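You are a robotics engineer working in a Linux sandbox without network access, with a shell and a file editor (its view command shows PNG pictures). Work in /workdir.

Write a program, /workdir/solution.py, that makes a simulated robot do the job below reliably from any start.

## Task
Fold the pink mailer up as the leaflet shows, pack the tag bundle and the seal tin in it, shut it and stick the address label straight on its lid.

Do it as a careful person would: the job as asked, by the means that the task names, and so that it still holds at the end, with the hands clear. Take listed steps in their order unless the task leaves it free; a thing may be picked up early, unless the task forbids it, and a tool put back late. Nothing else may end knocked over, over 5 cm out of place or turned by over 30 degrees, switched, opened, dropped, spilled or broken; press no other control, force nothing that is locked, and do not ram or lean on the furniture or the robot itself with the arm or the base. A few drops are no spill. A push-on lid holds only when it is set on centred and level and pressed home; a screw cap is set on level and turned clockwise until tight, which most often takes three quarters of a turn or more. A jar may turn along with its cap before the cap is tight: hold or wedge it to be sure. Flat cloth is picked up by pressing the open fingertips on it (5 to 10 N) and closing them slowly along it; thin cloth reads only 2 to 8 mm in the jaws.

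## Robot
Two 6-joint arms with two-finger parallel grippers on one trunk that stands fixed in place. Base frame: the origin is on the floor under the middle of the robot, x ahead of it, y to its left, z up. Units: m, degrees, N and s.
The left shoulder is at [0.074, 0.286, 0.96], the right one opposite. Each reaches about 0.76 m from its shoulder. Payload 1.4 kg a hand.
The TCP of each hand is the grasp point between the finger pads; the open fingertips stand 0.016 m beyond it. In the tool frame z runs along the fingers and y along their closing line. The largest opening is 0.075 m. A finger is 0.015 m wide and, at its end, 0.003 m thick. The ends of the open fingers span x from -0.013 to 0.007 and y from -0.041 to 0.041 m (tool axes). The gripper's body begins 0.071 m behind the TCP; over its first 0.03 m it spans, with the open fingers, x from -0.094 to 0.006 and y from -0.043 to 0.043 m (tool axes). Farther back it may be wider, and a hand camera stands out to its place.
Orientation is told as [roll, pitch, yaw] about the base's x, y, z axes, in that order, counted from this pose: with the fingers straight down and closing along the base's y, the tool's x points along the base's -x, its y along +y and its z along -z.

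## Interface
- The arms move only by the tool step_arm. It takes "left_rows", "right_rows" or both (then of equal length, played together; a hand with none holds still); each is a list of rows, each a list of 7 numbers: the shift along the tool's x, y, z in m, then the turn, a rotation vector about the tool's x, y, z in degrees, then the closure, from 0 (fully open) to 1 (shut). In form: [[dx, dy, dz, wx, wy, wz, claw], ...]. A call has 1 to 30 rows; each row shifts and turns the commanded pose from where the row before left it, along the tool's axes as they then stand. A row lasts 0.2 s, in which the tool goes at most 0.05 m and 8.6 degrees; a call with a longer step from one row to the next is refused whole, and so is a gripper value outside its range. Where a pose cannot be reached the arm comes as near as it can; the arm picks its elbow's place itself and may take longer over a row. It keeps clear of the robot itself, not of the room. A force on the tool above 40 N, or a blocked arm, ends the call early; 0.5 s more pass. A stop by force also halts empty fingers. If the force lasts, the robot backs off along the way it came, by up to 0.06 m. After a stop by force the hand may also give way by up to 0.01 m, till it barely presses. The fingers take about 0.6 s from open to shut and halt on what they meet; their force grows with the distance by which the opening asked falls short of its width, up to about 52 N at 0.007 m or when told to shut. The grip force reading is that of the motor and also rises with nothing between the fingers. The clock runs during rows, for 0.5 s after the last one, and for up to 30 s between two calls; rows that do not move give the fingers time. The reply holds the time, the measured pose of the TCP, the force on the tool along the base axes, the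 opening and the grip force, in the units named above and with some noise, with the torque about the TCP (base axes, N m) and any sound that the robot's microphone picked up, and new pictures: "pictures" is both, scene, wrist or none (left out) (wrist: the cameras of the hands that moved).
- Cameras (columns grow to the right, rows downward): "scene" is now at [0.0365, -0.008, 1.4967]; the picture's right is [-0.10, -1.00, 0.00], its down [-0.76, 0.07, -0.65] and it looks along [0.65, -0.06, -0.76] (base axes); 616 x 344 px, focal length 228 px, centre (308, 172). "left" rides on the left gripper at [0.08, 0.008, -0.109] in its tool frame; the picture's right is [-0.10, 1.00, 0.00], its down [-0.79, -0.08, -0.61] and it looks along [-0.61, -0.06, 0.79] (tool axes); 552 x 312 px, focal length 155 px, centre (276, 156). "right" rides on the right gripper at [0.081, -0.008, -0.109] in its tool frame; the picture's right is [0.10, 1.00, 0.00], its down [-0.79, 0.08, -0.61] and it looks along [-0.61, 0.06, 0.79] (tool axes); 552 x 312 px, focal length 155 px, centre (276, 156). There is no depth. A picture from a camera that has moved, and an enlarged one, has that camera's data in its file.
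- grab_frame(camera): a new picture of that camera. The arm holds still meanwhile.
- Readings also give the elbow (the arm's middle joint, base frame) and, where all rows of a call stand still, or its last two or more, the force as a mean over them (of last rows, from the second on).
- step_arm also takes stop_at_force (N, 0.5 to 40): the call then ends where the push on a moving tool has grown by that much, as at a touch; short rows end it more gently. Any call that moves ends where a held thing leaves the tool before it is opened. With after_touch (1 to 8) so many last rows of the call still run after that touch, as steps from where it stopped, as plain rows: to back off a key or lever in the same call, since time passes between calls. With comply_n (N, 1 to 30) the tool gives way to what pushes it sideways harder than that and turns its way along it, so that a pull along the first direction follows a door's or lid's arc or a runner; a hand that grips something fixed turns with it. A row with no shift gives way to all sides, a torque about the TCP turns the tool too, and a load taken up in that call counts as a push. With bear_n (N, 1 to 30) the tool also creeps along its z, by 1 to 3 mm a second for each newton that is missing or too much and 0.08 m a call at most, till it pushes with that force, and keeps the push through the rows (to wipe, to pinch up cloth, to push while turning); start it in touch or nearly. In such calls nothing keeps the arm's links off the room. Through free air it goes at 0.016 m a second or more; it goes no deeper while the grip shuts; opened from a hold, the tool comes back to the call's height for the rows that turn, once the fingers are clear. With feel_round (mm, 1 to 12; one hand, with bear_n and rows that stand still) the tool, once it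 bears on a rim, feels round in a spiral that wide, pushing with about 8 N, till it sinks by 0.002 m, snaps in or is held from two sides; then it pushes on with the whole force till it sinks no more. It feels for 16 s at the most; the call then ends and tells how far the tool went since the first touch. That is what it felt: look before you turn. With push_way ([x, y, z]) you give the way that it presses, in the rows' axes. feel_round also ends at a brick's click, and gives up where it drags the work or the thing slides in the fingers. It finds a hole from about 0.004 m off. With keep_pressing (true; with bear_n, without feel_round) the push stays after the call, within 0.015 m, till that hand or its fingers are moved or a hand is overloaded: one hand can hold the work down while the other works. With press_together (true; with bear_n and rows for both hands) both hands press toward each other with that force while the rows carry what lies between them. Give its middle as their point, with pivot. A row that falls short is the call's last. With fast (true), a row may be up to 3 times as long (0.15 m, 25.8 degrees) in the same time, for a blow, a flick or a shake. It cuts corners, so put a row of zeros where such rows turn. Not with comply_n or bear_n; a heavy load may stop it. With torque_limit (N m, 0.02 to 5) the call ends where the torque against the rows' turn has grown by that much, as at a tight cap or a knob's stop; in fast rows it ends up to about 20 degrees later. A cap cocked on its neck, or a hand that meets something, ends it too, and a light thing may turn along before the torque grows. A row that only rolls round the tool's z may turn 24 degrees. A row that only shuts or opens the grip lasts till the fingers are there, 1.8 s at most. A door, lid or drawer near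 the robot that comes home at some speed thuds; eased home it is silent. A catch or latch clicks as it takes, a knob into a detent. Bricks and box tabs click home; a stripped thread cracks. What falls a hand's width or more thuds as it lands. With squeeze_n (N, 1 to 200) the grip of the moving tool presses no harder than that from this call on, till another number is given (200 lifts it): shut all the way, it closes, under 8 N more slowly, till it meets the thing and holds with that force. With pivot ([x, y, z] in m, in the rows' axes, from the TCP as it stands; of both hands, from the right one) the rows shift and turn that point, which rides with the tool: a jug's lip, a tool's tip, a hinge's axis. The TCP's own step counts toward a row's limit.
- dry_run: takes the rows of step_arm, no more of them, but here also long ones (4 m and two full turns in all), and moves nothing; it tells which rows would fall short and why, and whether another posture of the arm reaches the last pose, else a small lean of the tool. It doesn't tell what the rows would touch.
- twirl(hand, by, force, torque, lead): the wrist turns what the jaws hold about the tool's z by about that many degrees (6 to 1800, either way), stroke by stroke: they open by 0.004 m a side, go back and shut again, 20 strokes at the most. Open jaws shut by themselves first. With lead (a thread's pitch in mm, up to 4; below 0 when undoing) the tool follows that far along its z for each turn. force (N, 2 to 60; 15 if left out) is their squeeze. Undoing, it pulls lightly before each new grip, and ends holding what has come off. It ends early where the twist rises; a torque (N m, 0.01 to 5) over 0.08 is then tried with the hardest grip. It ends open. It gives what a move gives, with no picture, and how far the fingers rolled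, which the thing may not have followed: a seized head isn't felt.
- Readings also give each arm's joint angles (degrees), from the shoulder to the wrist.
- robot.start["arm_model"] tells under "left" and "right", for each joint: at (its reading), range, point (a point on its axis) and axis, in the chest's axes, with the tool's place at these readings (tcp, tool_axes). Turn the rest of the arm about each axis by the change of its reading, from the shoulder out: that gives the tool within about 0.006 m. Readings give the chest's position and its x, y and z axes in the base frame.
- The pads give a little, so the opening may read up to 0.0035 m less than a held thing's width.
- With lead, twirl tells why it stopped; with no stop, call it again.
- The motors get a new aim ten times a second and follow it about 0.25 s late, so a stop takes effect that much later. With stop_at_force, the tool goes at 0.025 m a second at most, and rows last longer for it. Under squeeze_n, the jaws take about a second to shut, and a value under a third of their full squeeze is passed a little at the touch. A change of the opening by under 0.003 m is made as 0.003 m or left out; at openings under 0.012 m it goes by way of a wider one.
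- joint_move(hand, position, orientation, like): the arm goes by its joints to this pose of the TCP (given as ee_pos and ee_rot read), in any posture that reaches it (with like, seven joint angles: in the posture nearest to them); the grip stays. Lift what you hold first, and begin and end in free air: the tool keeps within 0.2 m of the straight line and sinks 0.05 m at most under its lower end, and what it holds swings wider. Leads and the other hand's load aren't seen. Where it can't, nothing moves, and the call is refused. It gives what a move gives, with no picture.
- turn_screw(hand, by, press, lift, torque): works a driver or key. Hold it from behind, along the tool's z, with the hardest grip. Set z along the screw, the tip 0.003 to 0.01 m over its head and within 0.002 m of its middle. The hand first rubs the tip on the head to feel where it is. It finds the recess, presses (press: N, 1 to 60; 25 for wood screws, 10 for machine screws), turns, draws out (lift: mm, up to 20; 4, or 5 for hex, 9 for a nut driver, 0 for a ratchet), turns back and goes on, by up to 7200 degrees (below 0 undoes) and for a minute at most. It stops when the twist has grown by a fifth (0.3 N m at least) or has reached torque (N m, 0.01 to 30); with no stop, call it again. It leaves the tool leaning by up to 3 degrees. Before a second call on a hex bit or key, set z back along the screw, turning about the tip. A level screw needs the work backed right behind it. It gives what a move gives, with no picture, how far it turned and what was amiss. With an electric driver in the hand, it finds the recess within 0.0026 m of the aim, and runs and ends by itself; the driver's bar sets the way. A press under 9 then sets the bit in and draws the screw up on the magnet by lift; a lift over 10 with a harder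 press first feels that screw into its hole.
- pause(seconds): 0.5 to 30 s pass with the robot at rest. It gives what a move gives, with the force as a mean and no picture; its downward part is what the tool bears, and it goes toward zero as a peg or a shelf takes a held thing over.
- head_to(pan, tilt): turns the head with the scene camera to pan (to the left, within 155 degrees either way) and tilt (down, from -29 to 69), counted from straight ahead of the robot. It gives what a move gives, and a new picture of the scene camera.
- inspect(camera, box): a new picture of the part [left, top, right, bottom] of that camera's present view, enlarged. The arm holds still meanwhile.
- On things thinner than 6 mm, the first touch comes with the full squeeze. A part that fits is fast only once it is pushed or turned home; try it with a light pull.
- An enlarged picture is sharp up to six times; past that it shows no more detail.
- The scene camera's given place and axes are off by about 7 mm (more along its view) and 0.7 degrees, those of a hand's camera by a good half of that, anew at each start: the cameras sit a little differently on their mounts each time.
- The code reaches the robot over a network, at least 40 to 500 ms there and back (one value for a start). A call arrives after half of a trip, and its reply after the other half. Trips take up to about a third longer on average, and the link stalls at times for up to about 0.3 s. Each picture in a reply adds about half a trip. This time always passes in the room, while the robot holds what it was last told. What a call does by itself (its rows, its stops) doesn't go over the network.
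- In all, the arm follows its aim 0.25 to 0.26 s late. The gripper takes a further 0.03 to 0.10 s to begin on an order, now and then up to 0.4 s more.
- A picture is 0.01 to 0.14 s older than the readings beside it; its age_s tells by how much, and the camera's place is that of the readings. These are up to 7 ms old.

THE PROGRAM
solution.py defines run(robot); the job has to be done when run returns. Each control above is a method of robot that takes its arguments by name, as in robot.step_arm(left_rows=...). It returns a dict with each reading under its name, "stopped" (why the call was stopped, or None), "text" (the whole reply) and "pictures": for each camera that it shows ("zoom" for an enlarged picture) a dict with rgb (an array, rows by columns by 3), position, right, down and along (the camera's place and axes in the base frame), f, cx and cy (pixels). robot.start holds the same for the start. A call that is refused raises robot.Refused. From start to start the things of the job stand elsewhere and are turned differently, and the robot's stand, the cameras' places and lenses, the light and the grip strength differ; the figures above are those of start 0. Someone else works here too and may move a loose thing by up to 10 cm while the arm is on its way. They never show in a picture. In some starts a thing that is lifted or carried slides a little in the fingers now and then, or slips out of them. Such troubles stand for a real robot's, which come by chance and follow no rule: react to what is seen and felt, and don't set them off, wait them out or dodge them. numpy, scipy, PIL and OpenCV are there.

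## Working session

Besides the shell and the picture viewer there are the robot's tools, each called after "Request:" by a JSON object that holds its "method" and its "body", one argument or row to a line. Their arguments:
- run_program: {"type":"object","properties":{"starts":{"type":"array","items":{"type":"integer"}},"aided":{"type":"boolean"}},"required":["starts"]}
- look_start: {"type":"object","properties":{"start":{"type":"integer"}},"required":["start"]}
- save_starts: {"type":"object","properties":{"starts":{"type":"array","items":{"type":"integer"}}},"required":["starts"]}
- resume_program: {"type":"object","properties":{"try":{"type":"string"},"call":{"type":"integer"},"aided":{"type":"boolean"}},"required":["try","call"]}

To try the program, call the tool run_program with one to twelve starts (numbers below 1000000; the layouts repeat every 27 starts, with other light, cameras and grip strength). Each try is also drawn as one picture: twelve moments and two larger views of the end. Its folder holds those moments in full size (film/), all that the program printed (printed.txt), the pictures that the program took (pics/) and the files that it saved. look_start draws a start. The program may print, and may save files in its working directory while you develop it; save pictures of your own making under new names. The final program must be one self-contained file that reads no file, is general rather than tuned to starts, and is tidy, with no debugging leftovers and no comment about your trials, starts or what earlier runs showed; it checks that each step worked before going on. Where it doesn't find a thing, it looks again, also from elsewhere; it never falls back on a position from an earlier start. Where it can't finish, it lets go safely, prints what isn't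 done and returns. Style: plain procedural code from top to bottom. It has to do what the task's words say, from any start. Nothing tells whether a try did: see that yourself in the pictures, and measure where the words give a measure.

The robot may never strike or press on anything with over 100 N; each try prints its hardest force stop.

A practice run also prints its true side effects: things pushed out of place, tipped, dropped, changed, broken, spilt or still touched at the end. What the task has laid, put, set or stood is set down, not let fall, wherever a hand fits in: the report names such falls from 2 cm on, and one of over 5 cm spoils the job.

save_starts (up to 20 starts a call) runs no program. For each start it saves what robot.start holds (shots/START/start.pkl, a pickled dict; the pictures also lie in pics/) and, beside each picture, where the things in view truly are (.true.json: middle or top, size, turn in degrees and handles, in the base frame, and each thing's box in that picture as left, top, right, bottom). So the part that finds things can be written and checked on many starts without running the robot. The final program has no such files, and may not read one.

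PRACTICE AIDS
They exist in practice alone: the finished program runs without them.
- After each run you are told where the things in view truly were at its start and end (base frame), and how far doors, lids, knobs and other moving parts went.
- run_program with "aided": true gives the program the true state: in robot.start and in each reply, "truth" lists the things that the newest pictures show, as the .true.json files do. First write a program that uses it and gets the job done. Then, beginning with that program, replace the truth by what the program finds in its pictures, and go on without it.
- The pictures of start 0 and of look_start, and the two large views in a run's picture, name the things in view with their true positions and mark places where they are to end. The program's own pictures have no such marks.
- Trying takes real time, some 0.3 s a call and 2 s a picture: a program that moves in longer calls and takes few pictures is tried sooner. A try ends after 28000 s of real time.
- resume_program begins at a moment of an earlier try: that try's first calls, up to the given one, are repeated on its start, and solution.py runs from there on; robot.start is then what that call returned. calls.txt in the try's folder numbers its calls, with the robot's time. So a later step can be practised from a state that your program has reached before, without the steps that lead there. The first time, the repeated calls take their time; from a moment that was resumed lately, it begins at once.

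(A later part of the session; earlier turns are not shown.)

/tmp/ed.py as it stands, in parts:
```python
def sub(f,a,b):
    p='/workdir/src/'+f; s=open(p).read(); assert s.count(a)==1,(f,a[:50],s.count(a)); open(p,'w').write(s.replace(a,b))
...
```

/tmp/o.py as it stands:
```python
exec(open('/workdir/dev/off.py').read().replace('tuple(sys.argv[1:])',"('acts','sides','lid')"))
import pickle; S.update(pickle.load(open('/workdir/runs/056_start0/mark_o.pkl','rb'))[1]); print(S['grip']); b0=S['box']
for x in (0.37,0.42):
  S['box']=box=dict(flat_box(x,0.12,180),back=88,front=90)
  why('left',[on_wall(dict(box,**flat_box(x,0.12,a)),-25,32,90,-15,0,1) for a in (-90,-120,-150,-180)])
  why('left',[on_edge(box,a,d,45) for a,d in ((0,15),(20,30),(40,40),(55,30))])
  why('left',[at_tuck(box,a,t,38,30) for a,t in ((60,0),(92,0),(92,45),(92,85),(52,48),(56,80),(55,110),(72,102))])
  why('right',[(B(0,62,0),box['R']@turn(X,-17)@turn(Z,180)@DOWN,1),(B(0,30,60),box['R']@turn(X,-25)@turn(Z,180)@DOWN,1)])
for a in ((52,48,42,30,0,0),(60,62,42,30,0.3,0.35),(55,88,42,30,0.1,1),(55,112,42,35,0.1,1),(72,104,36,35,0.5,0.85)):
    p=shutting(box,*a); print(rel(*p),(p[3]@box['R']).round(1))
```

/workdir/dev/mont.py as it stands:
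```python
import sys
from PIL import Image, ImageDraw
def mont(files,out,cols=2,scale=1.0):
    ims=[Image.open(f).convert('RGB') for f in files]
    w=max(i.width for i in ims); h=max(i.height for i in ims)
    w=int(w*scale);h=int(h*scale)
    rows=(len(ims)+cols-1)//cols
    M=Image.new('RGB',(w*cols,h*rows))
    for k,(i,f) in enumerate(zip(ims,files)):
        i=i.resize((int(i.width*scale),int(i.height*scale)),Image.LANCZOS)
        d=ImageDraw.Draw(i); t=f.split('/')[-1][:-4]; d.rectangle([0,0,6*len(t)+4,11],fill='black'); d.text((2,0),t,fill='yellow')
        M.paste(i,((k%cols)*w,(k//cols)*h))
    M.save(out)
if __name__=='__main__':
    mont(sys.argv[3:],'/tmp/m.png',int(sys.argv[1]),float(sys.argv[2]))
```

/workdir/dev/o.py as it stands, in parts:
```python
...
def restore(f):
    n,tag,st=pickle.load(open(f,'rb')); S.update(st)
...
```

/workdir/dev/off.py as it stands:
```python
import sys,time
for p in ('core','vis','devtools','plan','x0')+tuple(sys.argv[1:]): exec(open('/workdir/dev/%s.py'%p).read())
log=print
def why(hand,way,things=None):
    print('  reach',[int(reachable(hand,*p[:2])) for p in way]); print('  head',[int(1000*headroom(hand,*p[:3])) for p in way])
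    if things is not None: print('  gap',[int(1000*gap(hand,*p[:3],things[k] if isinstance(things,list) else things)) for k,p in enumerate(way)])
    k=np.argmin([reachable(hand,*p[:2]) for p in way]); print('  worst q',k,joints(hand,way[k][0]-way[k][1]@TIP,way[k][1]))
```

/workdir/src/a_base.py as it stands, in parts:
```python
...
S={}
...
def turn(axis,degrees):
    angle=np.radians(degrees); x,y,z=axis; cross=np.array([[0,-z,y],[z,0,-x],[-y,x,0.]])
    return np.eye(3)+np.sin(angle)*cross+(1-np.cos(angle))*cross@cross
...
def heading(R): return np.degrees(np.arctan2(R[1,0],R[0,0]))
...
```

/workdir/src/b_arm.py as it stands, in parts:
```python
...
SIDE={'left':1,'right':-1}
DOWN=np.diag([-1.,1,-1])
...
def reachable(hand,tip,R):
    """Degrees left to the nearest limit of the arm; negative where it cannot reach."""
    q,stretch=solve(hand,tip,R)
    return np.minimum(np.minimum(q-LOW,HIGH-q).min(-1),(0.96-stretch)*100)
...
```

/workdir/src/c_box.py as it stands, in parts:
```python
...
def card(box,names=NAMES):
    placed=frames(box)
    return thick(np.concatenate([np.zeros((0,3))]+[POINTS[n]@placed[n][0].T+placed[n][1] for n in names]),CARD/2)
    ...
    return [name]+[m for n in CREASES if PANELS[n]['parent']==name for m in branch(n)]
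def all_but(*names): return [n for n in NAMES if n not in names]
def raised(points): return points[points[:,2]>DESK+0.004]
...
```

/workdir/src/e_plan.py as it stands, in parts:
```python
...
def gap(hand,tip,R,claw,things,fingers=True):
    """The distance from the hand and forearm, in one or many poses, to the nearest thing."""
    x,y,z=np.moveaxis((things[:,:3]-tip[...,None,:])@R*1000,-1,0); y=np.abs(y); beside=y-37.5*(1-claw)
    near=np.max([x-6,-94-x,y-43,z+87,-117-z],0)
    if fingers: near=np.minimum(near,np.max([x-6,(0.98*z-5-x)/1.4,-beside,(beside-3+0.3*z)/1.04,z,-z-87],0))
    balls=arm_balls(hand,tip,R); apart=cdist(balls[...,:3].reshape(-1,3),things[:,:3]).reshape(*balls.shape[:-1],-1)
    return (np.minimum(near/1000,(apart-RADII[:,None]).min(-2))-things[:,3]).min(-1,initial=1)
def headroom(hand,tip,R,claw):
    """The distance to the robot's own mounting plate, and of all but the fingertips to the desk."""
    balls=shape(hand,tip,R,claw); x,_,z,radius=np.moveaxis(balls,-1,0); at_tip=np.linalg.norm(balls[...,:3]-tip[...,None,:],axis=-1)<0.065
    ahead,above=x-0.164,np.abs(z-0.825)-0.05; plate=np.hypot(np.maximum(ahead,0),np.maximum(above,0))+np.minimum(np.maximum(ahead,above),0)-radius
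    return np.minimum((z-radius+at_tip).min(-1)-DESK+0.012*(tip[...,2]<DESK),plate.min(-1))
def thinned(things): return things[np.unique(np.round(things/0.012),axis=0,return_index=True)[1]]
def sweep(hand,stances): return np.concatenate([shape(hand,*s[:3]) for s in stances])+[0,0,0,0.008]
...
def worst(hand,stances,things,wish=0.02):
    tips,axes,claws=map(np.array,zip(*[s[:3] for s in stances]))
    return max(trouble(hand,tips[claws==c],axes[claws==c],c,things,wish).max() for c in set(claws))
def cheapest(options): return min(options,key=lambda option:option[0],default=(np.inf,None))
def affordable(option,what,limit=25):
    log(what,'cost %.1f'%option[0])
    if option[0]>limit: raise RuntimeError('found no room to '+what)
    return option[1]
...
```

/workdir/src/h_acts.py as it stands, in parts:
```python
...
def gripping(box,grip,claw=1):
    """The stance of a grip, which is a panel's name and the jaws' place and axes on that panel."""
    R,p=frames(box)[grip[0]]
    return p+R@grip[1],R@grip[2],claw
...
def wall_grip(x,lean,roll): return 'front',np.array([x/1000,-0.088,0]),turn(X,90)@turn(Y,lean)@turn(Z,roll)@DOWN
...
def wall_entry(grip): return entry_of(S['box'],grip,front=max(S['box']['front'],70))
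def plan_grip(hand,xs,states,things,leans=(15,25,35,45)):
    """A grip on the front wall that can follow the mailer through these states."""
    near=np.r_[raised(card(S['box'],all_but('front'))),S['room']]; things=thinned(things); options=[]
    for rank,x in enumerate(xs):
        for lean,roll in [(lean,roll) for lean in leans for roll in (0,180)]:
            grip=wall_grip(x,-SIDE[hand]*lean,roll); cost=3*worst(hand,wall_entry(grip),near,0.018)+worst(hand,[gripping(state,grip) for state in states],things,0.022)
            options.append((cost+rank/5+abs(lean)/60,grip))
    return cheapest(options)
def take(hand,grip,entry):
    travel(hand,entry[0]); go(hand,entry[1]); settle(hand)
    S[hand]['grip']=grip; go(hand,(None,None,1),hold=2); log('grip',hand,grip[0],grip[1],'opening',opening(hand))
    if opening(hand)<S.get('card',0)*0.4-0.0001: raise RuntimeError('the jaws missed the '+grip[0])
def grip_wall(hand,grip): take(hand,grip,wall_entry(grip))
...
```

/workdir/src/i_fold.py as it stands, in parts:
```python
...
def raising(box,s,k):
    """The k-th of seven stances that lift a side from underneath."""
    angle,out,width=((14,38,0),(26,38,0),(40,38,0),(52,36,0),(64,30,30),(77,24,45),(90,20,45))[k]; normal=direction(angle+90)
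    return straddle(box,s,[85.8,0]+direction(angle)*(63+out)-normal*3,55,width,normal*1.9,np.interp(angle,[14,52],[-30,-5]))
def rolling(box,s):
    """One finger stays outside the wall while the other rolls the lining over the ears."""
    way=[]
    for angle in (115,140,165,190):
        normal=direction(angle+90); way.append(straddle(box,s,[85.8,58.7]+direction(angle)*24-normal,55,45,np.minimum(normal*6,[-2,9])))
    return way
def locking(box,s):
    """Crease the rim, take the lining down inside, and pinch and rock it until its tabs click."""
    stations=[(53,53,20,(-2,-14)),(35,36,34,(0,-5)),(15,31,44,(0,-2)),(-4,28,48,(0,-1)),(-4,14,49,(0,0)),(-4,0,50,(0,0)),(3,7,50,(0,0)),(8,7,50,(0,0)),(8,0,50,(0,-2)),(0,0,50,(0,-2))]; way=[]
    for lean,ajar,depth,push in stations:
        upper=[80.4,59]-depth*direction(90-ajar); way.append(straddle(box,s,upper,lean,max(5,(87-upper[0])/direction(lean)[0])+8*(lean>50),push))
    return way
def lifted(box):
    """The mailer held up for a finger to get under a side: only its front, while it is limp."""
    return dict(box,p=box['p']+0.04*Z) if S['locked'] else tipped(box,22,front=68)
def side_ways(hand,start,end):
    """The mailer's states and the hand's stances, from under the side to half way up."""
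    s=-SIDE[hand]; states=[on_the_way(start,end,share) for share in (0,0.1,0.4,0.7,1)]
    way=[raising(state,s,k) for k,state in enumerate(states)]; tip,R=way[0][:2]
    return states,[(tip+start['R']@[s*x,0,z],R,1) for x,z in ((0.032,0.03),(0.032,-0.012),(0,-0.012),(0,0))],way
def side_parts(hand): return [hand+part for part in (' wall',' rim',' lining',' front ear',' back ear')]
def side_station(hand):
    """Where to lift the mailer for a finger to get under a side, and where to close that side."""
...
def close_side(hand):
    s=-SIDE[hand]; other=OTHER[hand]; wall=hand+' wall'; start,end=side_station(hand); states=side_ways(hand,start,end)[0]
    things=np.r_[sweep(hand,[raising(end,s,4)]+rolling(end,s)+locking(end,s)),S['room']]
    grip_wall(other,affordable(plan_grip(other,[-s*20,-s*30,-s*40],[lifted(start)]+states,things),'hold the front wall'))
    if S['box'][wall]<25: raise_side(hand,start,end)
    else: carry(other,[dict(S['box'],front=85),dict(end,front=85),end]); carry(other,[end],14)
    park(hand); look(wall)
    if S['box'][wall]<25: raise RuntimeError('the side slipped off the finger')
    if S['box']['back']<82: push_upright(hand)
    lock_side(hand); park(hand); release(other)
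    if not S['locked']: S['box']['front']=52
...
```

```bash
cd /workdir; cat dev/hooks.py dev/b.py dev/o.py dev/v.sh dev/ed.py; echo ------; cat dev/lid.py
```

```text
import pickle,base64,time,os,traceback,sys
from PIL import Image
np.set_printoptions(precision=3,suppress=True,linewidth=190)
DEV=dict(n=0,pic=0,skip=None,stop=None,truth=[],t=time.time())
def log(*a):
    with open('log.txt','a') as f: print('[%d]'%DEV['n'],*a,file=f)
def log_if(c,*a):
    if c: log(*a)
class Counted:
    def __init__(s,robot): s._r=robot; s.start=robot.start; s.Refused=robot.Refused
    def __getattr__(s,name):
        def call(**kw):
            r=getattr(s._r,name)(**kw); DEV['n']+=1
            if isinstance(r,dict):
                if 'truth' in r and r.get('pictures'): DEV['truth']=r['truth']
                for l in r['text'].split('\n'):
                    if 'heard' in l: log('  SOUND',l)
                if r.get('stopped'): log('  stopped:',r['stopped'][:90])
            return r
        return call
SHORT={n:''.join(w[0] for w in n.split()).upper() if ' ' in n else n for n in CREASES}; SHORT.update({'left wing':'LG','right wing':'RG'})
TN={'front':'front wall','back':'back wall','lid':'lid','tuck':'tuck flap'}
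for w in HANDS: TN.update({w+' front ear':w+' front ear',w+' back ear':w+' back ear',w+' wall':w+' outer wall',w+' rim':w+' wall top',w+' lining':w+' inner wall',w+' wing':w+' lid wing'})
def true_parts(): return {t['name'].replace('pink mailer ',''):t for t in DEV['truth']}
def true_text(box=None):
    T=true_parts(); s=''
    if 'pink mailer' in T: m=T['pink mailer']; s+='T(%d %d %d %d t%d) '%(*[round(1000*v) for v in m['centre']],m['yaw'],m['tilt'])
    for n in CREASES:
        t=T[TN[n]]['now'] if TN[n] in T else None; e=box[n] if box else None
        if (n in S['locked'] and box) or max(abs(t or 0),abs(e or 0))<3: continue
        s+=' %s %s'%(SHORT[n],'?' if t is None else '%.0f'%t)+('' if e is None or (t is not None and abs(e-t)<3.5) else '/%.0f'%e)
    return s
def save(im,tag):
    DEV['pic']+=1; Image.fromarray(np.ascontiguousarray(im)).save('v%03d_%03d_%s.jpg'%(DEV['n'],DEV['pic'],tag),quality=88)
def light(cam): return {k:cam[k] for k in ('p','R','f','centre','rgb','robot') if k in cam}
def log_picture(cam,tag,box=None):
    im=np.array(cam['rgb'])
    if box:
        for u in visible_borders(box,cam)[1][::2]: cv2.circle(im,tuple(np.round(u).astype(int)),1,(0,255,0),-1)
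    save(im,tag)
    if tag!='look': log('   ',tag,true_text())
def log_look(cam,guesses,ranges,tilt,quality):
    b=S['box']; log('  look (%d %d %d t%d) %.2f'%(*(b['p'][:2]*1000).round(),round(heading(b['R'])),round(tilt_of(b)),quality['share']),true_text(b)); log_picture(cam,'look',b)
    pickle.dump(dict(cam=light(cam),guesses=guesses,ranges=ranges,tilt=tilt,locked=set(S['locked']),truth=DEV['truth'],box=b),open('look%03d.pkl'%DEV['n'],'wb'))
def log_peek(tag='peek'):
    if DEV.get('peek',1): log_picture(snapshot(S['box']['p']+0.05*Z,0.15),tag)
def log_lag(hand,tag): log('    %s %s lag'%(tag,hand),(lag(hand)@S['box']['R']*1000).round().astype(int),'push %.1f'%np.linalg.norm(S[hand]['push']))
def log_survey(cam):
    T=true_parts(); L=S['label']; t=T.get('address label'); log('survey label',L['p'][:2],round(heading(L['R'])),'%.2f'%L['score'],t and (t['centre'][:2],t['yaw']),'edge',S['edge'][0][1].round(3),S['edge'][1].round(3))
    if S['left']['flaws'] is not USUAL_FLAWS:
        im=np.array(cam['rgb']); z=snapshot(placed(L,np.array([0,-0.08,-0.04])),0.16); pickle.dump(dict(cam=light(cam),zoom=light(z),truth=DEV['truth'],box=S['box'],label=L),open('survey.pkl','wb'))
        for u in project(cam,S['room'][:,:3]): cv2.circle(im,tuple(np.round(u).astype(int)),1,(255,0,0),-1)
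        cv2.line(im,*[tuple(project(cam,S['edge'][0]*S['edge'][1]+np.cross(Z,S['edge'][0])*y+Z*DESK).astype(int)) for y in (-0.3,0.4)],(0,255,255)); save(im,'room')
def log_flaws(views,before,flaws,count):
    log('flaws',count,flaws['left'][10:13]*1000,flaws['right'][10:13]*1000); pickle.dump(dict(views=[dict(v,cam=light(v['cam'])) for v in views],box=before),open('views.pkl','wb'))
def step(tag,action,*a,**k):
    if DEV['skip']:
        if DEV['skip']!=tag: return
        DEV['skip']=None
    st={k:v for k,v in S.items() if k not in('robot','reply')}; st['reply']={k:v for k,v in S['reply'].items() if k not in ('pictures','truth')}
    pickle.dump((DEV['n'],tag,st),open('mark_%s.pkl'%tag,'wb')); log('#### %s  t=%.0f real=%.0f'%(tag,S['reply'].get('t',0),time.time()-DEV['t']))
    if DEV['stop']==tag: raise KeyboardInterrupt
    action(*a,**k)
def run(robot):
    robot=Counted(robot)
    if 'BLOB' in globals():
        import zlib
        DEV['n'],DEV['skip'],st=pickle.loads(zlib.decompress(base64.b64decode(BLOB))); S.update(st,robot=robot); S['head']['rgb']=np.zeros((344,616,3),'u1')
    else: begin(robot)
    try: globals().get('experiment',globals().get('do_job',fold_up))(); log('FINISHED real=%.0f'%(time.time()-DEV['t']))
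    except KeyboardInterrupt: log('HALT')
    except Exception: log('FAILED',traceback.format_exc()[-700:])
_insist=insist
def insist(what,done,action,*a,**k):
    if DEV.get('once',1) and 'slide' not in what: k['tries']=DEV.get('once',1)
    _insist(what,done,action,*a,**k)
import sys,base64,pickle,glob,zlib,numpy as np
src=''.join(open(p).read() for p in sorted(glob.glob('/workdir/src/*.py')))+open('/workdir/dev/hooks.py').read()
for a in sys.argv[1:]:
    if a.endswith('.pkl'):
        n,tag,st=pickle.load(open(a,'rb')); print('resume at call',n); st['head']={k:st['head'][k] for k in ('p','R','f','centre')}
        for h in ('left','right'): st[h]['lens'][0]['rgb']=st[h]['lens'][0]['rgb']*0
        src+='BLOB=%r\n'%base64.b64encode(zlib.compress(pickle.dumps((n,tag,st))))
    elif a.endswith('.py'): src+=open(a).read()
    else: k,v=a.split('='); src+='DEV[%r]=%r\n'%(k,int(v) if v.isdigit() else v)
open('/workdir/solution.py','w').write(src); compile(src,'solution.py','exec')
import sys,time,pickle,glob,json,os
from PIL import Image
for p in sorted(glob.glob('/workdir/src/*.py')): exec(compile(open(p).read(),p,'exec'))
np.set_printoptions(precision=3,suppress=True,linewidth=190)
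log=print
def mark(*a): pass
def draw(box,cam,k=1):
    im=cv2.resize(np.ascontiguousarray(cam['rgb']),None,fx=k,fy=k,interpolation=cv2.INTER_CUBIC)
    for u in visible_borders(box,cam)[1]: cv2.circle(im,tuple(np.round((u+0.5)*k-0.5).astype(int)),1,(0,255,0),-1)
    return im
def sheet(ims,cols,path='/tmp/m.png',scale=1):
    ims=list(ims); ims+=[ims[0]*0]*(-len(ims)%cols); im=np.vstack([np.hstack(ims[k:k+cols]) for k in range(0,len(ims),cols)]); Image.fromarray(cv2.resize(im,None,fx=scale,fy=scale,interpolation=cv2.INTER_AREA)).save(path)
def why(hand,way,things=None):
    print('  reach',[int(reachable(hand,*p[:2])) for p in way]); print('  head',[int(1000*headroom(hand,*p[:3])) for p in way])
    if things is not None: print('  gap',[int(1000*gap(hand,*p[:3],things[k] if isinstance(things,list) else things)) for k,p in enumerate(way)])
    k=np.argmin([reachable(hand,*p[:2]) for p in way]); print('  worst q',k,joints(hand,way[k][0]-way[k][1]@TIP,way[k][1]))
def log_if(*a): pass
def restore(f):
    n,tag,st=pickle.load(open(f,'rb')); S.update(st)
def rel(p,R,*_): return '(%d,%d,%d l%d,%d x%d,%d,%d)'%(*((p-S['box']['p'])@S['box']['R']*1000),*(-R[:,2]@S['box']['R']*10)[:2].round(),*(R[:,0]@S['box']['R']*10).round())
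#!/bin/bash
# usage: v.sh [cols scale pattern]
d=${D:-$(ls -dt /workdir/runs/*/ | head -1)}; echo $d; [ -z "$Q" ] && cat $d/log.txt | cut -c1-${C:-230}; tail -5 $d/printed.txt
rm -f /tmp/m.png; python3 /workdir/dev/mont.py ${1:-3} ${2:-0.8} $(ls $d/v*${3}*.jpg)
def sub(f,a,b):
    p='/workdir/src/'+f; s=open(p).read(); assert s.count(a)==1,(f,a[:50],s.count(a)); open(p,'w').write(s.replace(a,b))
def redef(f,name,text):
    import re
    p='/workdir/src/'+f; s=open(p).read(); m=re.search(r'^def %s\(.*?(?=^\S|\Z)'%name,s,re.S|re.M); assert m,name
    open(p,'w').write(s[:m.start()]+text.lstrip('\n')+s[m.end():])
------
def wing(hand,top=150,go=True):
    box=S['box']; s=-SIDE[hand]; name='wing'+'LR'[s>0]
    c,plan=plan_fold(hand,name,[(name,s*x,y) for x,y in ((116,165),(112,155))],top,things=around(hand)); told(name,c,plan)
    if go: enter(hand,plan); bend(hand,plan); box[name]=set_by(top); park(hand)
def at_tuck(box,lid,tuck,r,lean,push=(0,0),roll=180):
    state=dict(box,lid=lid,tuck=tuck); R=box['R']@turn(X,lean)@turn(Z,roll)@DOWN; n=frames(state)['tuck'][0][:,2]
    return spot(state,'tuck',0,223.4+r)-n*((n@R@TIPS.T).max()+CARD/2),R,1,box['R']@[0,*push]
def on_edge(box,lid,d,lean,roll=180):
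    R=box['R']@turn(X,lean)@turn(Z,roll)@DOWN; under=-np.sign(R[2,1])
    return spot(dict(box,lid=lid,tuck=0),'tuck',0,277.3)+R@[0.002,-under*(0.003+0.3*d/1000),d/1000],R,1
def shutting(box,lid,tuck,r,lean,lid_share,tuck_share):
    a,t=np.radians([lid+90-box['back'] if 0 else lid,tuck]); normal=0.147*tuck_share/r*1000; along=(normal*(r/1000+0.11*np.cos(t))-0.156*lid_share)/(0.11*np.sin(t))
    return at_tuck(box,lid,tuck,r,lean,normal*np.array([-np.cos(a+t),-np.sin(a+t)])+along*np.array([np.sin(a+t),-np.cos(a+t)]))
def end_push(box,lid,tuck,d,lean,lid_share,tuck_share):
    R=box['R']@turn(X,lean)@turn(Z,180)@DOWN; under=np.sign(R[:,1]@box['R'][:,1]) if lid+tuck>80 else -np.sign(R[2,1])
    return spot(dict(box,lid=lid,tuck=tuck),'tuck',0,277.3)+R@[0.002,-under*(0.003+0.3*d/1000),d/1000],R,1,shutting(box,lid,tuck,54,0,lid_share,tuck_share)[3]
def astride(box,lid,lower,push=(0,0),r=78):
    a=np.radians(lid); upper=np.array([56-r*np.sin(a)+np.cos(a),58.5+r*np.cos(a)+np.sin(a)]); span=upper-lower
    return spot(box,'base',0,*(upper+lower)/2),box['R']@turn(X,np.degrees(np.arctan2(span[1],span[0])))@turn(Z,180)@DOWN,float(np.clip(1-np.linalg.norm(span)/75,0,1)),box['R']@[0,*push]
def tuck_point(lid,tuck,r):
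    a,t=np.radians([lid,lid+tuck]); return np.array([56-109.6*np.sin(a)-r*np.sin(t)+np.cos(t),58.5+109.6*np.cos(a)+r*np.cos(t)+np.sin(t)])
```

```bash
cd /workdir; for e in 42 43 44 46 47 48; do echo "--- e$e"; cat dev/e$e.py; done; ls runs | tail -20; ls runs/072_start0 | head -50
```

```text
--- e42
def run(robot):
    robot=Counted(robot); restore(robot,BLOB); box=S['box']; box.update(wingR=92)
    def turned(*yaws):
        for a in yaws: wall_to('left',90,0,dict(box,R=turn(Z,a),p=np.array([0.385,0.13,0.757])))
        box.update(flat_box(0.385,0.13,a)); wall_to('left',90,3); ungrip('left')
    turned(-95,-125); first=on_wall(box,0,32,90,0,180,0.4); grip('left',[(first[0]+0.05*Z,*first[1:]),first],(0,0,180)); turned(-130,-155,-180); seen('p')
    way=[on_edge(box,a,d,45) for a,d in ((0,15),(10,25),(20,32),(40,40),(55,35))]; tip,R,_=way[0]
    travel('left',tip+0.02*Z,R,1); settle('left',tries=1)
    move(step=0.008,left=way[:3]); zoom_at(B(0,0,90),120,'lid20')
    move(step=0.01,left=way[3:]+[at_tuck(box,65,0,32,35)]); zoom_at(B(0,0,90),120,'lid65')
    move(step=0.008,hold=2,left=[at_tuck(box,a,0,34,30,(0,-1)) for a in (78,92)]); look('lid90',120); mark('q')
    R=box['R']@turn(X,-25)@turn(Z,180)@DOWN; hold('right',B(0,15,60),R,1,12)
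    move(step=0.008,hold=2,left=[at_tuck(box,92,t,36,30,4*np.array([-np.cos(np.radians(92+t)),-np.sin(np.radians(92+t))])) for t in (5,25,45,65,88)]); lean_in('left'); robot.pause(seconds=5); look('tuck',120)
    move(left=[at_tuck(box,92,t,36,30) for t in (65,45,25)]); back_off('left',0.09); back_off('right'); seen('r')
--- e43
def run(robot):
    robot=Counted(robot); restore(robot,BLOB); box=S['box']; box['back']=90
    R=box['R']@turn(X,-17)@turn(Z,180)@DOWN; hold('right',B(0,61,1),R,1,10)
    way=[end_push(box,*a) for a in ((55,31,15,-25,0,0),(60,50,15,-20,0.2,0.7),(58,75,15,-10,0.1,1),(52,105,15,10,0,1),(45,135,15,28,-0.2,1))]
    tip,R=way[0][:2]; travel('left',tip-0.015*BV(0,1,0)+0.01*Z,R,1); move(left=(tip-0.004*BV(0,1,0),R,1)); settle('left',tries=1)
    for k,w in enumerate(way[1:]):
        move(step=0.008,hold=1,left=w); zoom_at(B(0,0,70),100,'e%d'%k); show('left')
    robot.pause(seconds=5); move(left=[end_push(box,55,t,15,15,0,0) for t in (100,65)]); back_off('left'); look('rest',100); mark('s')
    a,t=box['lid'],box['tuck']; way=[shutting(box,*p) for p in ((a,t-10,36,30,0,0),(a,t,36,30,0,0),(54,112,36,35,0.1,0.7),(66,106,34,35,0.3,0.55),(74,103,32,35,0.5,0.5))]
    move(left=way[0]); settle('left',tries=1)
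    for k,w in enumerate(way[2:]):
        move(step=0.006,hold=1,left=w); zoom_at(B(0,0,70),100,'f%d'%k); show('left')
    move(left=(S['left']['goal'][0]-0.02*BV(0,1,0),None,1)); back_off('left',0.06); look('in',100); mark('t')
    R=box['R']@turn(X,10)@turn(Z,180)@DOWN; way=[(spot(dict(box,lid=a),'lid',0,205,-1),R,1,-F*Z) for a,F in ((box['lid']-10,0),(80,3),(90,4),(90,10))]
    travel('left',*way[0][:3]); move(step=0.008,hold=3,left=way[1:]); zoom_at(B(0,0,70),100,'shut'); back_off('left'); back_off('right'); seen('u'); robot.pause(seconds=30); look('later')
--- e44
def run(robot):
    robot=Counted(robot); restore(robot,BLOB); box=S['box']; box['back']=90
    way=[astride(box,48,tuck_point(55,68,30)),astride(box,56,tuck_point(56,115,32),(2,-0.5)),astride(box,64,tuck_point(64,113,32),(2,-1)),astride(box,72,tuck_point(72,107,28),(1.5,-1)),astride(box,74,np.array([-68,63]),(0,-1)),astride(box,82,np.array([-70,48]),(0,-2)),astride(box,90,np.array([-70,38]),(0,-4)),astride(box,90,np.array([-70,38]),(0,-10))]
    log([(rel(*w),round(w[2],2)) for w in way]); tip,R,c,_=way[0]
    travel('left',tip-0.04*R[:,2],R,c); move(left=way[0]); settle('left',tries=1)
    for k,w in enumerate(way[1:]):
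        move(step=0.006,hold=1,left=w); zoom_at(B(0,0,70),100,'f%d'%k); show('left')
    back_off('left',0.06); look('off',100); back_off('right',0.07); look('off2',100); seen('u'); robot.pause(seconds=30); look('later')
--- e46
def lab(tag,P,w=40):
    zoom_at(np.array(P),w,tag); log([(t['name'],t.get('centre'),t.get('yaw'),t.get('tilt'),t.get('foot_top_z')) for t in DEV['truth'] if 'label' in t['name']])
def view(pan,tilt):
    r=S['robot'].head_to(pan=pan,tilt=tilt); S['scene']=camera(r['pictures']['scene'])
def run(robot):
    robot=Counted(robot); restore(robot,BLOB); box=S['box']
    view(25,35); zoom_at(np.array((0.775,0.345,0.80)),26,'leaf')
    view(-15,58)
    F=turn(Z,-18); L=np.array([0.464,-0.262,0.834]); R=F@turn(Z,-40)@turn(X,75)@DOWN; tip=L+F@[-0.012,-0.033,0]
    travel('right',tip-0.04*R[:,2],R,0.6); settle('right'); peek('right','pre',120); move(right=(tip,R,0.6)); settle('right'); peek('right','in',120); lab('in',L); mark('v')
    move(hold=4,right=(tip,R,1)); peek('right','shut',120); lab('shut',L); show('right')
    for z in (0.01,0.025,0.05,0.09):
        move(step=0.005,right=(tip+z*Z,R,1)); lab('up',L+z*Z/2); show('right')
    peek('right','held',160); mark('w')
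--- e47
def run(robot):
    robot=Counted(robot); restore(robot,BLOB); box=S['box']
    view(12,60); tip,R=S['right']['goal']; G=turn(Z,22); C=B(20,0,58); off=G@(tip-[0.465,-0.265,0.916])*[1,1,0]; R=G@R; tip=C+off
    move(by_joints=True,right=(tip+0.07*Z,R,1)); settle('right'); lab('over',C,50)
    for z in (0.035,0.02,0.004):
        move(step=0.005,right=(tip+z*Z,R,1)); lab('down',C,50); show('right')
    mark('x')
    move(hold=3,right=(tip+0.007*Z,R,0.9)); lab('open',C,50)
    for k in (1,2,4):
        move(step=0.005,right=(tip+0.007*Z-0.012*k*R[:,2],R,0.9)); lab('out',C,50)
    park(); lab('free',C,50); mark('y')
--- e48
def run(robot):
    robot=Counted(robot); restore(robot,BLOB); box=S['box']; C=B(20,0,58); tip,R=S['right']['goal']
    Q=box['R']@turn(X,25)@turn(Z,180)@DOWN; hold('left',B(20,-15,58),Q,1,10); lab('pressed',C,50)
    move(hold=3,right=(tip+0.005*Z,R,0.88)); lab('open',C,50)
    for k in (1,2,3):
        move(step=0.005,right=(tip+(0.005+0.002*k)*Z-0.008*k*R[:,2],R,0.88)); lab('out',C,50); show('right')
    move(right=(tip+0.06*Z-0.03*R[:,2],R,0.88)); park('right'); lab('free',C,50); mark('y')
    for x,y in ((20,30),(42,34),(-2,34),(-2,-34),(42,-34)):
        back_off('left',0.02); hold('left',B(x,y,58),Q,1,8); lab('p',C,50)
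    back_off('left'); park(); lab('end',C,50); log(DEV['truth'])
053_start0
054_start0
055_start0
056_start0
057_start0
058_start0
059_start0
060_start0
061_start0
062_start0
063_start0
064_start0
065_start0
066_start0
067_start0
068_start0
069_start0
070_start0
071_start0
072_start0
calls.txt
film
film.png
log.txt
look194.pkl
look210.pkl
look230.pkl
look248.pkl
look268.pkl
look285.pkl
look320.pkl
look321.pkl
look322.pkl
mark_bleft.pkl
mark_bright.pkl
mark_fleft.pkl
mark_fright.pkl
mark_over.pkl
mark_sleft.pkl
mark_sright.pkl
pics
printed.txt
solution.py
v188_001_peek.jpg
v194_002_look.jpg
v204_003_peek.jpg
v210_004_look.jpg
v223_005_peek.jpg
v230_006_look.jpg
v241_007_peek.jpg
v248_008_look.jpg
v260_009_peek.jpg
v268_010_look.jpg
v275_011_peek.jpg
v285_012_look.jpg
v290_013_peek.jpg
v300_014_peek.jpg
v302_015_peek.jpg
v305_016_peek.jpg
v312_017_peek.jpg
v320_018_look.jpg
v321_019_look.jpg
v322_020_look.jpg
```

```bash
cd /workdir; cat > /tmp/a.py <<'E'
exec(open('/workdir/dev/o.py').read())
restore('runs/072_start0/mark_sright.pkl')
hand='right'; s=-SIDE[hand]; other='left'
print({k:round(v) for k,v in S['box'].items() if k not in 'pR'},S['box']['p'],heading(S['box']['R']))
start,end=side_station(hand); states=side_ways(hand,start,end)[0]
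print(start['p'],end['p'],heading(end['R']))
things=np.r_[sweep(hand,[raising(end,s,4)]+rolling(end,s)+locking(end,s)),S['room']]
near=np.r_[raised(card(S['box'],all_but('front'))),S['room']]
for x in (-20,-30,-40,-50):
  for lean in (5,15,25,35,45):
    for roll in (0,180):
      grip=wall_grip(x,-SIDE[other]*lean,roll)
      way=[gripping(state,grip) for state in [lifted(start)]+states]
      print(x,lean,roll,'%.1f %.1f'%(3*worst(other,wall_entry(grip),near,0.018),worst(other,way,thinned(things),0.022)),[int(1000*gap(other,*p[:3],near)) for p in wall_entry(grip)],[int(reachable(other,*p[:2])) for p in way],[int(1000*gap(other,*p[:3],things)) for p in way],[int(1000*headroom(other,*p[:3])) for p in way])
E
python3 /tmp/a.py
```

```text
{'front': 89, 'back': 88, 'lid': 0, 'tuck': 0, 'right front ear': 82, 'right back ear': 87, 'right wall': 0, 'right rim': 0, 'right lining': 0, 'right wing': 0, 'left front ear': 90, 'left back ear': 90, 'left wall': 89, 'left rim': 92, 'left lining': 88, 'left wing': 10} [0.392 0.151 0.751] -91.11320087743371
close the right side cost 0.8
[0.385 0.15  0.831] [0.385 0.15  0.751] -90.0
-20 5 0 0.0 183.9 [52, 43] [26, 35, 37, 42, 48, 50] [-41, -47, -52, -49, -52, -72] [163, 142, 138, 128, 119, 95]
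-20 5 180 0.2 100.3 [50, 16] [12, 12, 12, 12, 12, 12] [-44, -40, -35, -42, -47, -36] [161, 138, 135, 126, 110, 86]
-20 15 0 0.0 118.9 [46, 41] [30, 40, 41, 47, 47, 45] [-33, -40, -40, -40, -39, -53] [162, 140, 136, 127, 122, 98]
-20 15 180 15.1 62.9 [40, 5] [18, 18, 18, 18, 18, 18] [-19, -25, -23, -24, -33, -28] [150, 130, 128, 122, 98, 74]
-20 25 0 0.0 81.6 [38, 38] [34, 43, 45, 45, 43, 41] [-12, -31, -39, -40, -36, -23] [160, 137, 134, 126, 116, 92]
-20 25 180 54.5 32.5 [28, -6] [23, 23, 23, 23, 23, 23] [5, -1, 0, -12, -17, -13] [139, 124, 123, 108, 84, 60]
-20 35 0 0.0 60.1 [29, 29] [36, 42, 42, 42, 40, 38] [-9, -18, -23, -30, -31, -24] [154, 134, 130, 115, 91, 67]
-20 35 180 74.6 11.5 [16, -10] [29, 29, 29, 29, 29, 29] [15, 19, 14, 3, -1, 1] [130, 122, 117, 93, 69, 45]
-20 45 0 0.0 33.7 [18, 18] [36, 36, 36, 36, 36, 36] [-5, -6, -6, -18, -5, -5] [148, 121, 113, 89, 65, 41]
-20 45 180 74.6 0.8 [5, -10] [35, 35, 35, 35, 35, 35] [15, 21, 27, 22, 19, 22] [124, 107, 99, 75, 51, 27]
-30 5 0 0.0 189.1 [42, 42] [26, 35, 37, 43, 48, 49] [-31, -43, -44, -42, -53, -73] [163, 142, 138, 128, 119, 95]
-30 5 180 5.8 88.6 [44, 10] [14, 14, 14, 14, 14, 14] [-37, -33, -28, -39, -43, -32] [161, 138, 135, 126, 110, 86]
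-30 15 0 0.0 89.8 [36, 36] [30, 39, 41, 47, 46, 44] [-24, -40, -40, -40, -40, -43] [162, 140, 136, 127, 122, 98]
-30 15 180 29.2 45.2 [34, 0] [20, 20, 20, 20, 20, 20] [-11, -16, -14, -18, -24, -20] [150, 130, 128, 122, 98, 74]
-30 25 0 0.0 73.7 [29, 29] [33, 42, 44, 45, 42, 40] [-11, -27, -34, -37, -30, -18] [160, 137, 134, 126, 116, 92]
-30 25 180 59.7 25.0 [24, -7] [26, 26, 26, 26, 26, 26] [14, 8, 5, -7, -12, -8] [139, 124, 123, 108, 84, 60]
-30 35 0 0.0 42.8 [21, 21] [35, 40, 40, 40, 40, 38] [-7, -14, -17, -22, -23, -21] [154, 134, 130, 115, 91, 67]
-30 35 180 67.6 5.4 [14, -9] [32, 32, 32, 32, 32, 32] [23, 25, 20, 10, 5, 8] [130, 122, 117, 93, 69, 45]
-30 45 0 3.4 23.0 [11, 11] [33, 33, 33, 33, 33, 33] [3, 3, 1, -11, 4, 4] [148, 121, 113, 89, 65, 41]
-30 45 180 73.7 0.0 [5, -10] [37, 38, 38, 38, 38, 38] [23, 28, 34, 31, 28, 31] [124, 107, 99, 75, 51, 27]
-40 5 0 0.0 166.0 [33, 33] [26, 35, 37, 43, 48, 47] [-30, -40, -40, -40, -50, -67] [163, 142, 138, 128, 119, 95]
-40 5 180 19.0 71.8 [38, 3] [16, 16, 16, 16, 16, 16] [-29, -26, -21, -33, -36, -26] [161, 138, 135, 126, 110, 86]
-40 15 0 0.0 81.6 [27, 27] [30, 39, 41, 46, 45, 43] [-15, -39, -40, -40, -36, -33] [162, 140, 136, 127, 122, 98]
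-40 15 180 47.3 36.6 [29, -4] [22, 22, 22, 22, 22, 22] [-2, -7, -5, -16, -20, -13] [150, 130, 128, 122, 98, 74]
-40 25 0 0.0 57.1 [20, 20] [32, 41, 43, 43, 42, 40] [-10, -23, -30, -29, -29, -17] [160, 137, 134, 126, 116, 92]
-40 25 180 59.0 17.1 [21, -7] [28, 28, 28, 28, 28, 28] [23, 14, 9, -1, -6, -3] [139, 124, 123, 108, 84, 60]
-40 35 0 2.3 32.4 [13, 13] [33, 37, 37, 37, 37, 37] [2, -5, -11, -14, -13, -17] [154, 134, 130, 115, 91, 67]
-40 35 180 59.6 1.4 [13, -7] [34, 34, 34, 34, 34, 34] [32, 31, 27, 17, 13, 16] [130, 122, 117, 93, 69, 45]
-40 45 0 15.7 14.2 [4, 4] [30, 30, 30, 30, 30, 30] [13, 13, 8, -4, 12, 14] [148, 121, 113, 89, 65, 41]
-40 45 180 63.4 0.0 [5, -8] [35, 41, 41, 41, 41, 41] [30, 36, 41, 39, 37, 39] [124, 107, 99, 75, 51, 27]
-50 5 0 0.0 133.5 [23, 23] [26, 35, 37, 43, 48, 46] [-28, -40, -40, -40, -45, -58] [163, 142, 138, 128, 119, 95]
-50 5 180 39.9 54.0 [31, -2] [18, 18, 18, 18, 18, 18] [-20, -18, -14, -26, -29, -19] [161, 138, 135, 126, 110, 86]
-50 15 0 0.0 81.6 [17, 17] [29, 38, 40, 46, 44, 42] [-13, -37, -40, -36, -30, -22] [162, 140, 136, 127, 122, 98]
-50 15 180 59.0 30.1 [24, -7] [24, 24, 24, 24, 24, 24] [6, 2, -1, -12, -16, -9] [150, 130, 128, 122, 98, 74]
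-50 25 0 3.8 48.3 [12, 11] [31, 40, 41, 41, 41, 39] [-1, -19, -26, -25, -26, -16] [160, 137, 134, 126, 116, 92]
-50 25 180 59.0 9.8 [17, -7] [30, 30, 30, 30, 30, 30] [33, 20, 15, 4, 0, 3] [139, 124, 123, 108, 84, 60]
-50 35 0 15.8 18.2 [8, 4] [32, 35, 35, 35, 35, 35] [11, 0, -5, -6, -3, -7] [154, 134, 130, 115, 91, 67]
-50 35 180 59.0 0.0 [11, -7] [33, 37, 37, 37, 37, 37] [40, 38, 34, 25, 22, 24] [130, 122, 117, 93, 69, 45]
-50 45 0 37.2 7.6 [4, -2] [27, 27, 27, 27, 27, 27] [23, 21, 15, 2, 19, 24] [148, 121, 113, 89, 65, 41]
-50 45 180 59.0 0.0 [5, -7] [33, 42, 43, 43, 42, 42] [37, 43, 45, 46, 46, 48] [124, 107, 99, 75, 51, 27]
```

```bash
cd /workdir; cat > /tmp/e.py <<'E'
exec(open('/workdir/dev/ed.py').read())
sub('h_acts.py',"def take(hand,grip,entry):","""def plan_side_grip(hand,states,things):
    \"\"\"A grip on this hand's locked side wall that can follow the mailer through these states.\"\"\"
    near=np.r_[raised(card(S['box'],all_but(*side_parts(hand)))),S['room']]; things=thinned(things); options=[]
    for y,lean,roll in [(y,lean,roll) for y in (0,-15) for lean in (10,20,30,40) for roll in (90,-90)]:
        grip='base',np.array([-83.4*SIDE[hand],y,32])/1000,turn(X,lean)@turn(Z,roll)@DOWN
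        options.append((3*worst(hand,wall_entry(grip),near,0.018)+worst(hand,[gripping(state,grip) for state in states],things,0.022)+lean/60-y/30,grip))
    return cheapest(options)
def take(hand,grip,entry):""")
sub('i_fold.py',"    grip_wall(other,affordable(plan_grip(other,[-s*20,-s*30,-s*40],[lifted(start)]+states,things),'hold the front wall'))",
"""    states=[lifted(start)]+states
    grip_wall(other,affordable(plan_side_grip(other,states,things) if S['locked'] else plan_grip(other,[-s*20,-s*30,-s*40],states,things),'hold the mailer'))""")
sub('i_fold.py',"def side_parts(hand): return [hand+part for part in (' wall',' rim',' lining',' front ear',' back ear')]\n","")
sub('c_box.py',"def all_but(","def side_parts(hand): return [hand+part for part in (' wall',' rim',' lining',' front ear',' back ear')]\ndef all_but(")
E
python3 /tmp/e.py; python3 dev/b.py runs/072_start0/mark_sright.pkl
```

```text
resume at call 320
```

Request:
{"method": "resume_program", "body": {
  "try": "072_start0",
  "call": 320,
  "aided": true
}}

```text
start 0: the program ran to its end; ended at 818 s after 49 calls; force stops 0; side effects: none; picture: runs/073_start0/film.png
truly, at the start (base frame, m): pink mailer middle [0.428, 0.124, 0.751], turned -103.0 degrees; tag bundle middle [0.436, -0.348, 0.768], turned -18.0 degrees; pink mailer inside top [0.432, 0.123, 0.752], turned -103.0 degrees; seal tin middle [0.412, -0.421, 0.767], turned -18.0 degrees; address label middle [0.464, -0.262, 0.834], turned -18.0 degrees; pink mailer right front ear middle [0.322, 0.038, 0.751], turned to -0.0 degrees (shut 90.0, open 0.0); pink mailer front wall middle [0.345, 0.143, 0.751], turned to 0.0 degrees (shut 90.0, open 0.0); pink mailer right outer wall middle [0.401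, 0.012, 0.751], turned to -0.0 degrees (shut 90.0, open 0.0); pink mailer right wall top middle [0.394, -0.019, 0.751], turned to 0.0 degrees (shut 90.0, open 0.0); pink mailer right inner wall middle [0.387, -0.049, 0.751], turned to 0.0 degrees (shut 90.0, open 0.0); pink mailer right back ear middle [0.484, -0.001, 0.751], turned to 0.0 degrees (shut 90.0, open 0.0); pink mailer left front ear middle [0.371, 0.248, 0.751], turned to -0.0 degrees (shut 90.0, open 0.0); pink mailer back wall middle [0.511, 0.104, 0.751], turned to -0.0 degrees (shut 90.0, open 0.0); pink mailer left outer wall middle [0.454, 0.236, 0.751], turned to -0.0 degrees (shut 90.0, open 0.0); pink mailer left wall top middle [0.461, 0.266, 0.751], turned to 0.0 degrees (shut 90.0, open 0.0); label feeder middle [0.476, -0.223, 0.796], turned -18.0 degrees
truly, at the end (base frame, m): pink mailer middle [0.38, 0.145, 0.751], turned -91.0 degrees; tag bundle middle [0.436, -0.348, 0.768], turned -18.0 degrees; pink mailer inside top [0.384, 0.145, 0.752], turned -91.0 degrees; seal tin middle [0.412, -0.421, 0.767], turned -18.0 degrees; address label middle [0.464, -0.262, 0.834], turned -18.0 degrees; pink mailer left lid wing middle [0.438, 0.243, 0.865], turned to 9.1 degrees (shut 90.0, open 0.0); pink mailer left wall top middle [0.382, 0.229, 0.809], turned to 90.8 degrees (shut 90.0, open 0.0); pink mailer left front ear middle [0.349, 0.23, 0.78], turned to 89.5 degrees (shut 90.0, open 0.0); pink mailer left outer wall middle [0.382, 0.231, 0.78], turned to 89.5 degrees (shut 90.0, open 0.0); pink mailer left inner wall middle [0.382, 0.227, 0.78], turned to 89.6 degrees (shut 90.0, open 0.0); pink mailer left back ear middle [0.414, 0.228, 0.78], turned to 89.5 degrees (shut 90.0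, open 0.0); swap goods board middle [0.45, -0.305, 0.754], turned -18.0 degrees; pink mailer tuck flap middle [0.44, 0.144, 0.944], turned to 0.2 degrees (shut 90.0, open 0.0); pink mailer lid middle [0.439, 0.144, 0.864], turned to 2.1 degrees (shut 90.0, open 0.0); label feeder middle [0.476, -0.223, 0.796], turned -18.0 degrees; pink mailer front wall middle [0.323, 0.147, 0.78], turned to 87.4 degrees (shut 90.0, open 0.0)
truly, parts that move: pink mailer right front ear turns from 90 (shut) to 0 (open) degrees: -0 at the start, -0 to 136 on the way, 89.5 at the end; pink mailer front wall turns from 90 (shut) to 0 (open) degrees: 0 at the start, 0 to 89.5 on the way, 87.4 at the end; pink mailer right outer wall turns from 90 (shut) to 0 (open) degrees: -0 at the start, -0.3 to 90.5 on the way, 89.5 at the end; pink mailer right wall top turns from 90 (shut) to 0 (open) degrees: 0 at the start, -0.1 to 104.6 on the way, 86.2 at the end; pink mailer right inner wall turns from 90 (shut) to 0 (open) degrees: 0 at the start, 0 to 108.7 on the way, 93.1 at the end; pink mailer right back ear turns from 90 (shut) to 0 (open) degrees: 0 at the start, -7.5 to 138 on the way, 89.5 at the end; pink mailer left front ear turns from 90 (shut) to 0 (open) degrees: -0 at the start, -0 to 143.1 on the way, 89.5 at the end; pink mailer back wall turns from 90 (shut) to 0 (open) degrees: -0 at the start, -0 to 91.8 on the way, 87.2 at the end
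```

```bash
cd /workdir; C=170 dev/v.sh 4 0.66 | grep -v '^  \+[~^F]\| == '
```

```text
/workdir/runs/073_start0/
[320] #### sright  t=723 real=638
[320] close the right side cost 0.8
[320] hold the mailer cost 2.1
[324] grip left base [-0.083 -0.015  0.032] opening 0.0059
[326]     peek T(383 146 869 -91 t0)  front 89 back 87 RFE 79 RBE 80 LFE 90 LBE 90 LW 90 LR 90 LL 91 LG 9
[336]   look (381 152 -90 t0) 0.79 T(378 147 751 -91 t0)  RFE 84/91 RBE 83/91 RW ?/44 LG 9
[346]     peek T(379 147 751 -91 t0)  front 87 RFE 90 RBE 90 RW 90 RR 104 RL 17 LFE 90 LBE 90 LW 90 LR 90 LL 91
[348]     peek T(379 147 751 -91 t0)  front 87 RFE 90 RBE 90 RW 90 RR 105 RL 22 LFE 90 LBE 90 LW 90 LR 90 LL 91
[349]   stopped: stopped in row 6 (right hand): the held thing left the tool; the commanded pose is now the
[351]     peek T(379 147 751 -91 t0)  front 87 RFE 90 RBE 90 RW 90 RR 104 RL 55 LFE 90 LBE 90 LW 90 LR 90 LL 91
[355]   stopped: stopped in row 4 (right hand): the held thing left the tool; the commanded pose is now the
[359]   stopped: stopped in row 4 (right hand): the held thing left the tool; the commanded pose is now the
[360] heard 
[361]     peek T(379 147 751 -91 t0)  front 87 RFE 90 RBE 90 RW 90 RR 86 RL 94 LFE 90 LBE 90 LW 90 LR 91 LL 90
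[369]   look (383 150 -90 t0) 0.81 T(380 145 751 -91 t0)  RFE ?/89 RBE ?/85 RW ?/91 RR ?/101 RL ?/72 LG 9
[369] FAILED old_up
    for hand in HANDS: step('s'+hand,insist,'close the %s side'%hand,lambda:hand+' wall' in S['locked'],close_side,hand,moved=side_parts(hand)[:3])
    action(*a,**k)
    _insist(what,done,action,*a,**k)
    if not done(): raise RuntimeError('could not '+what)
RuntimeError: could not close the right side
```

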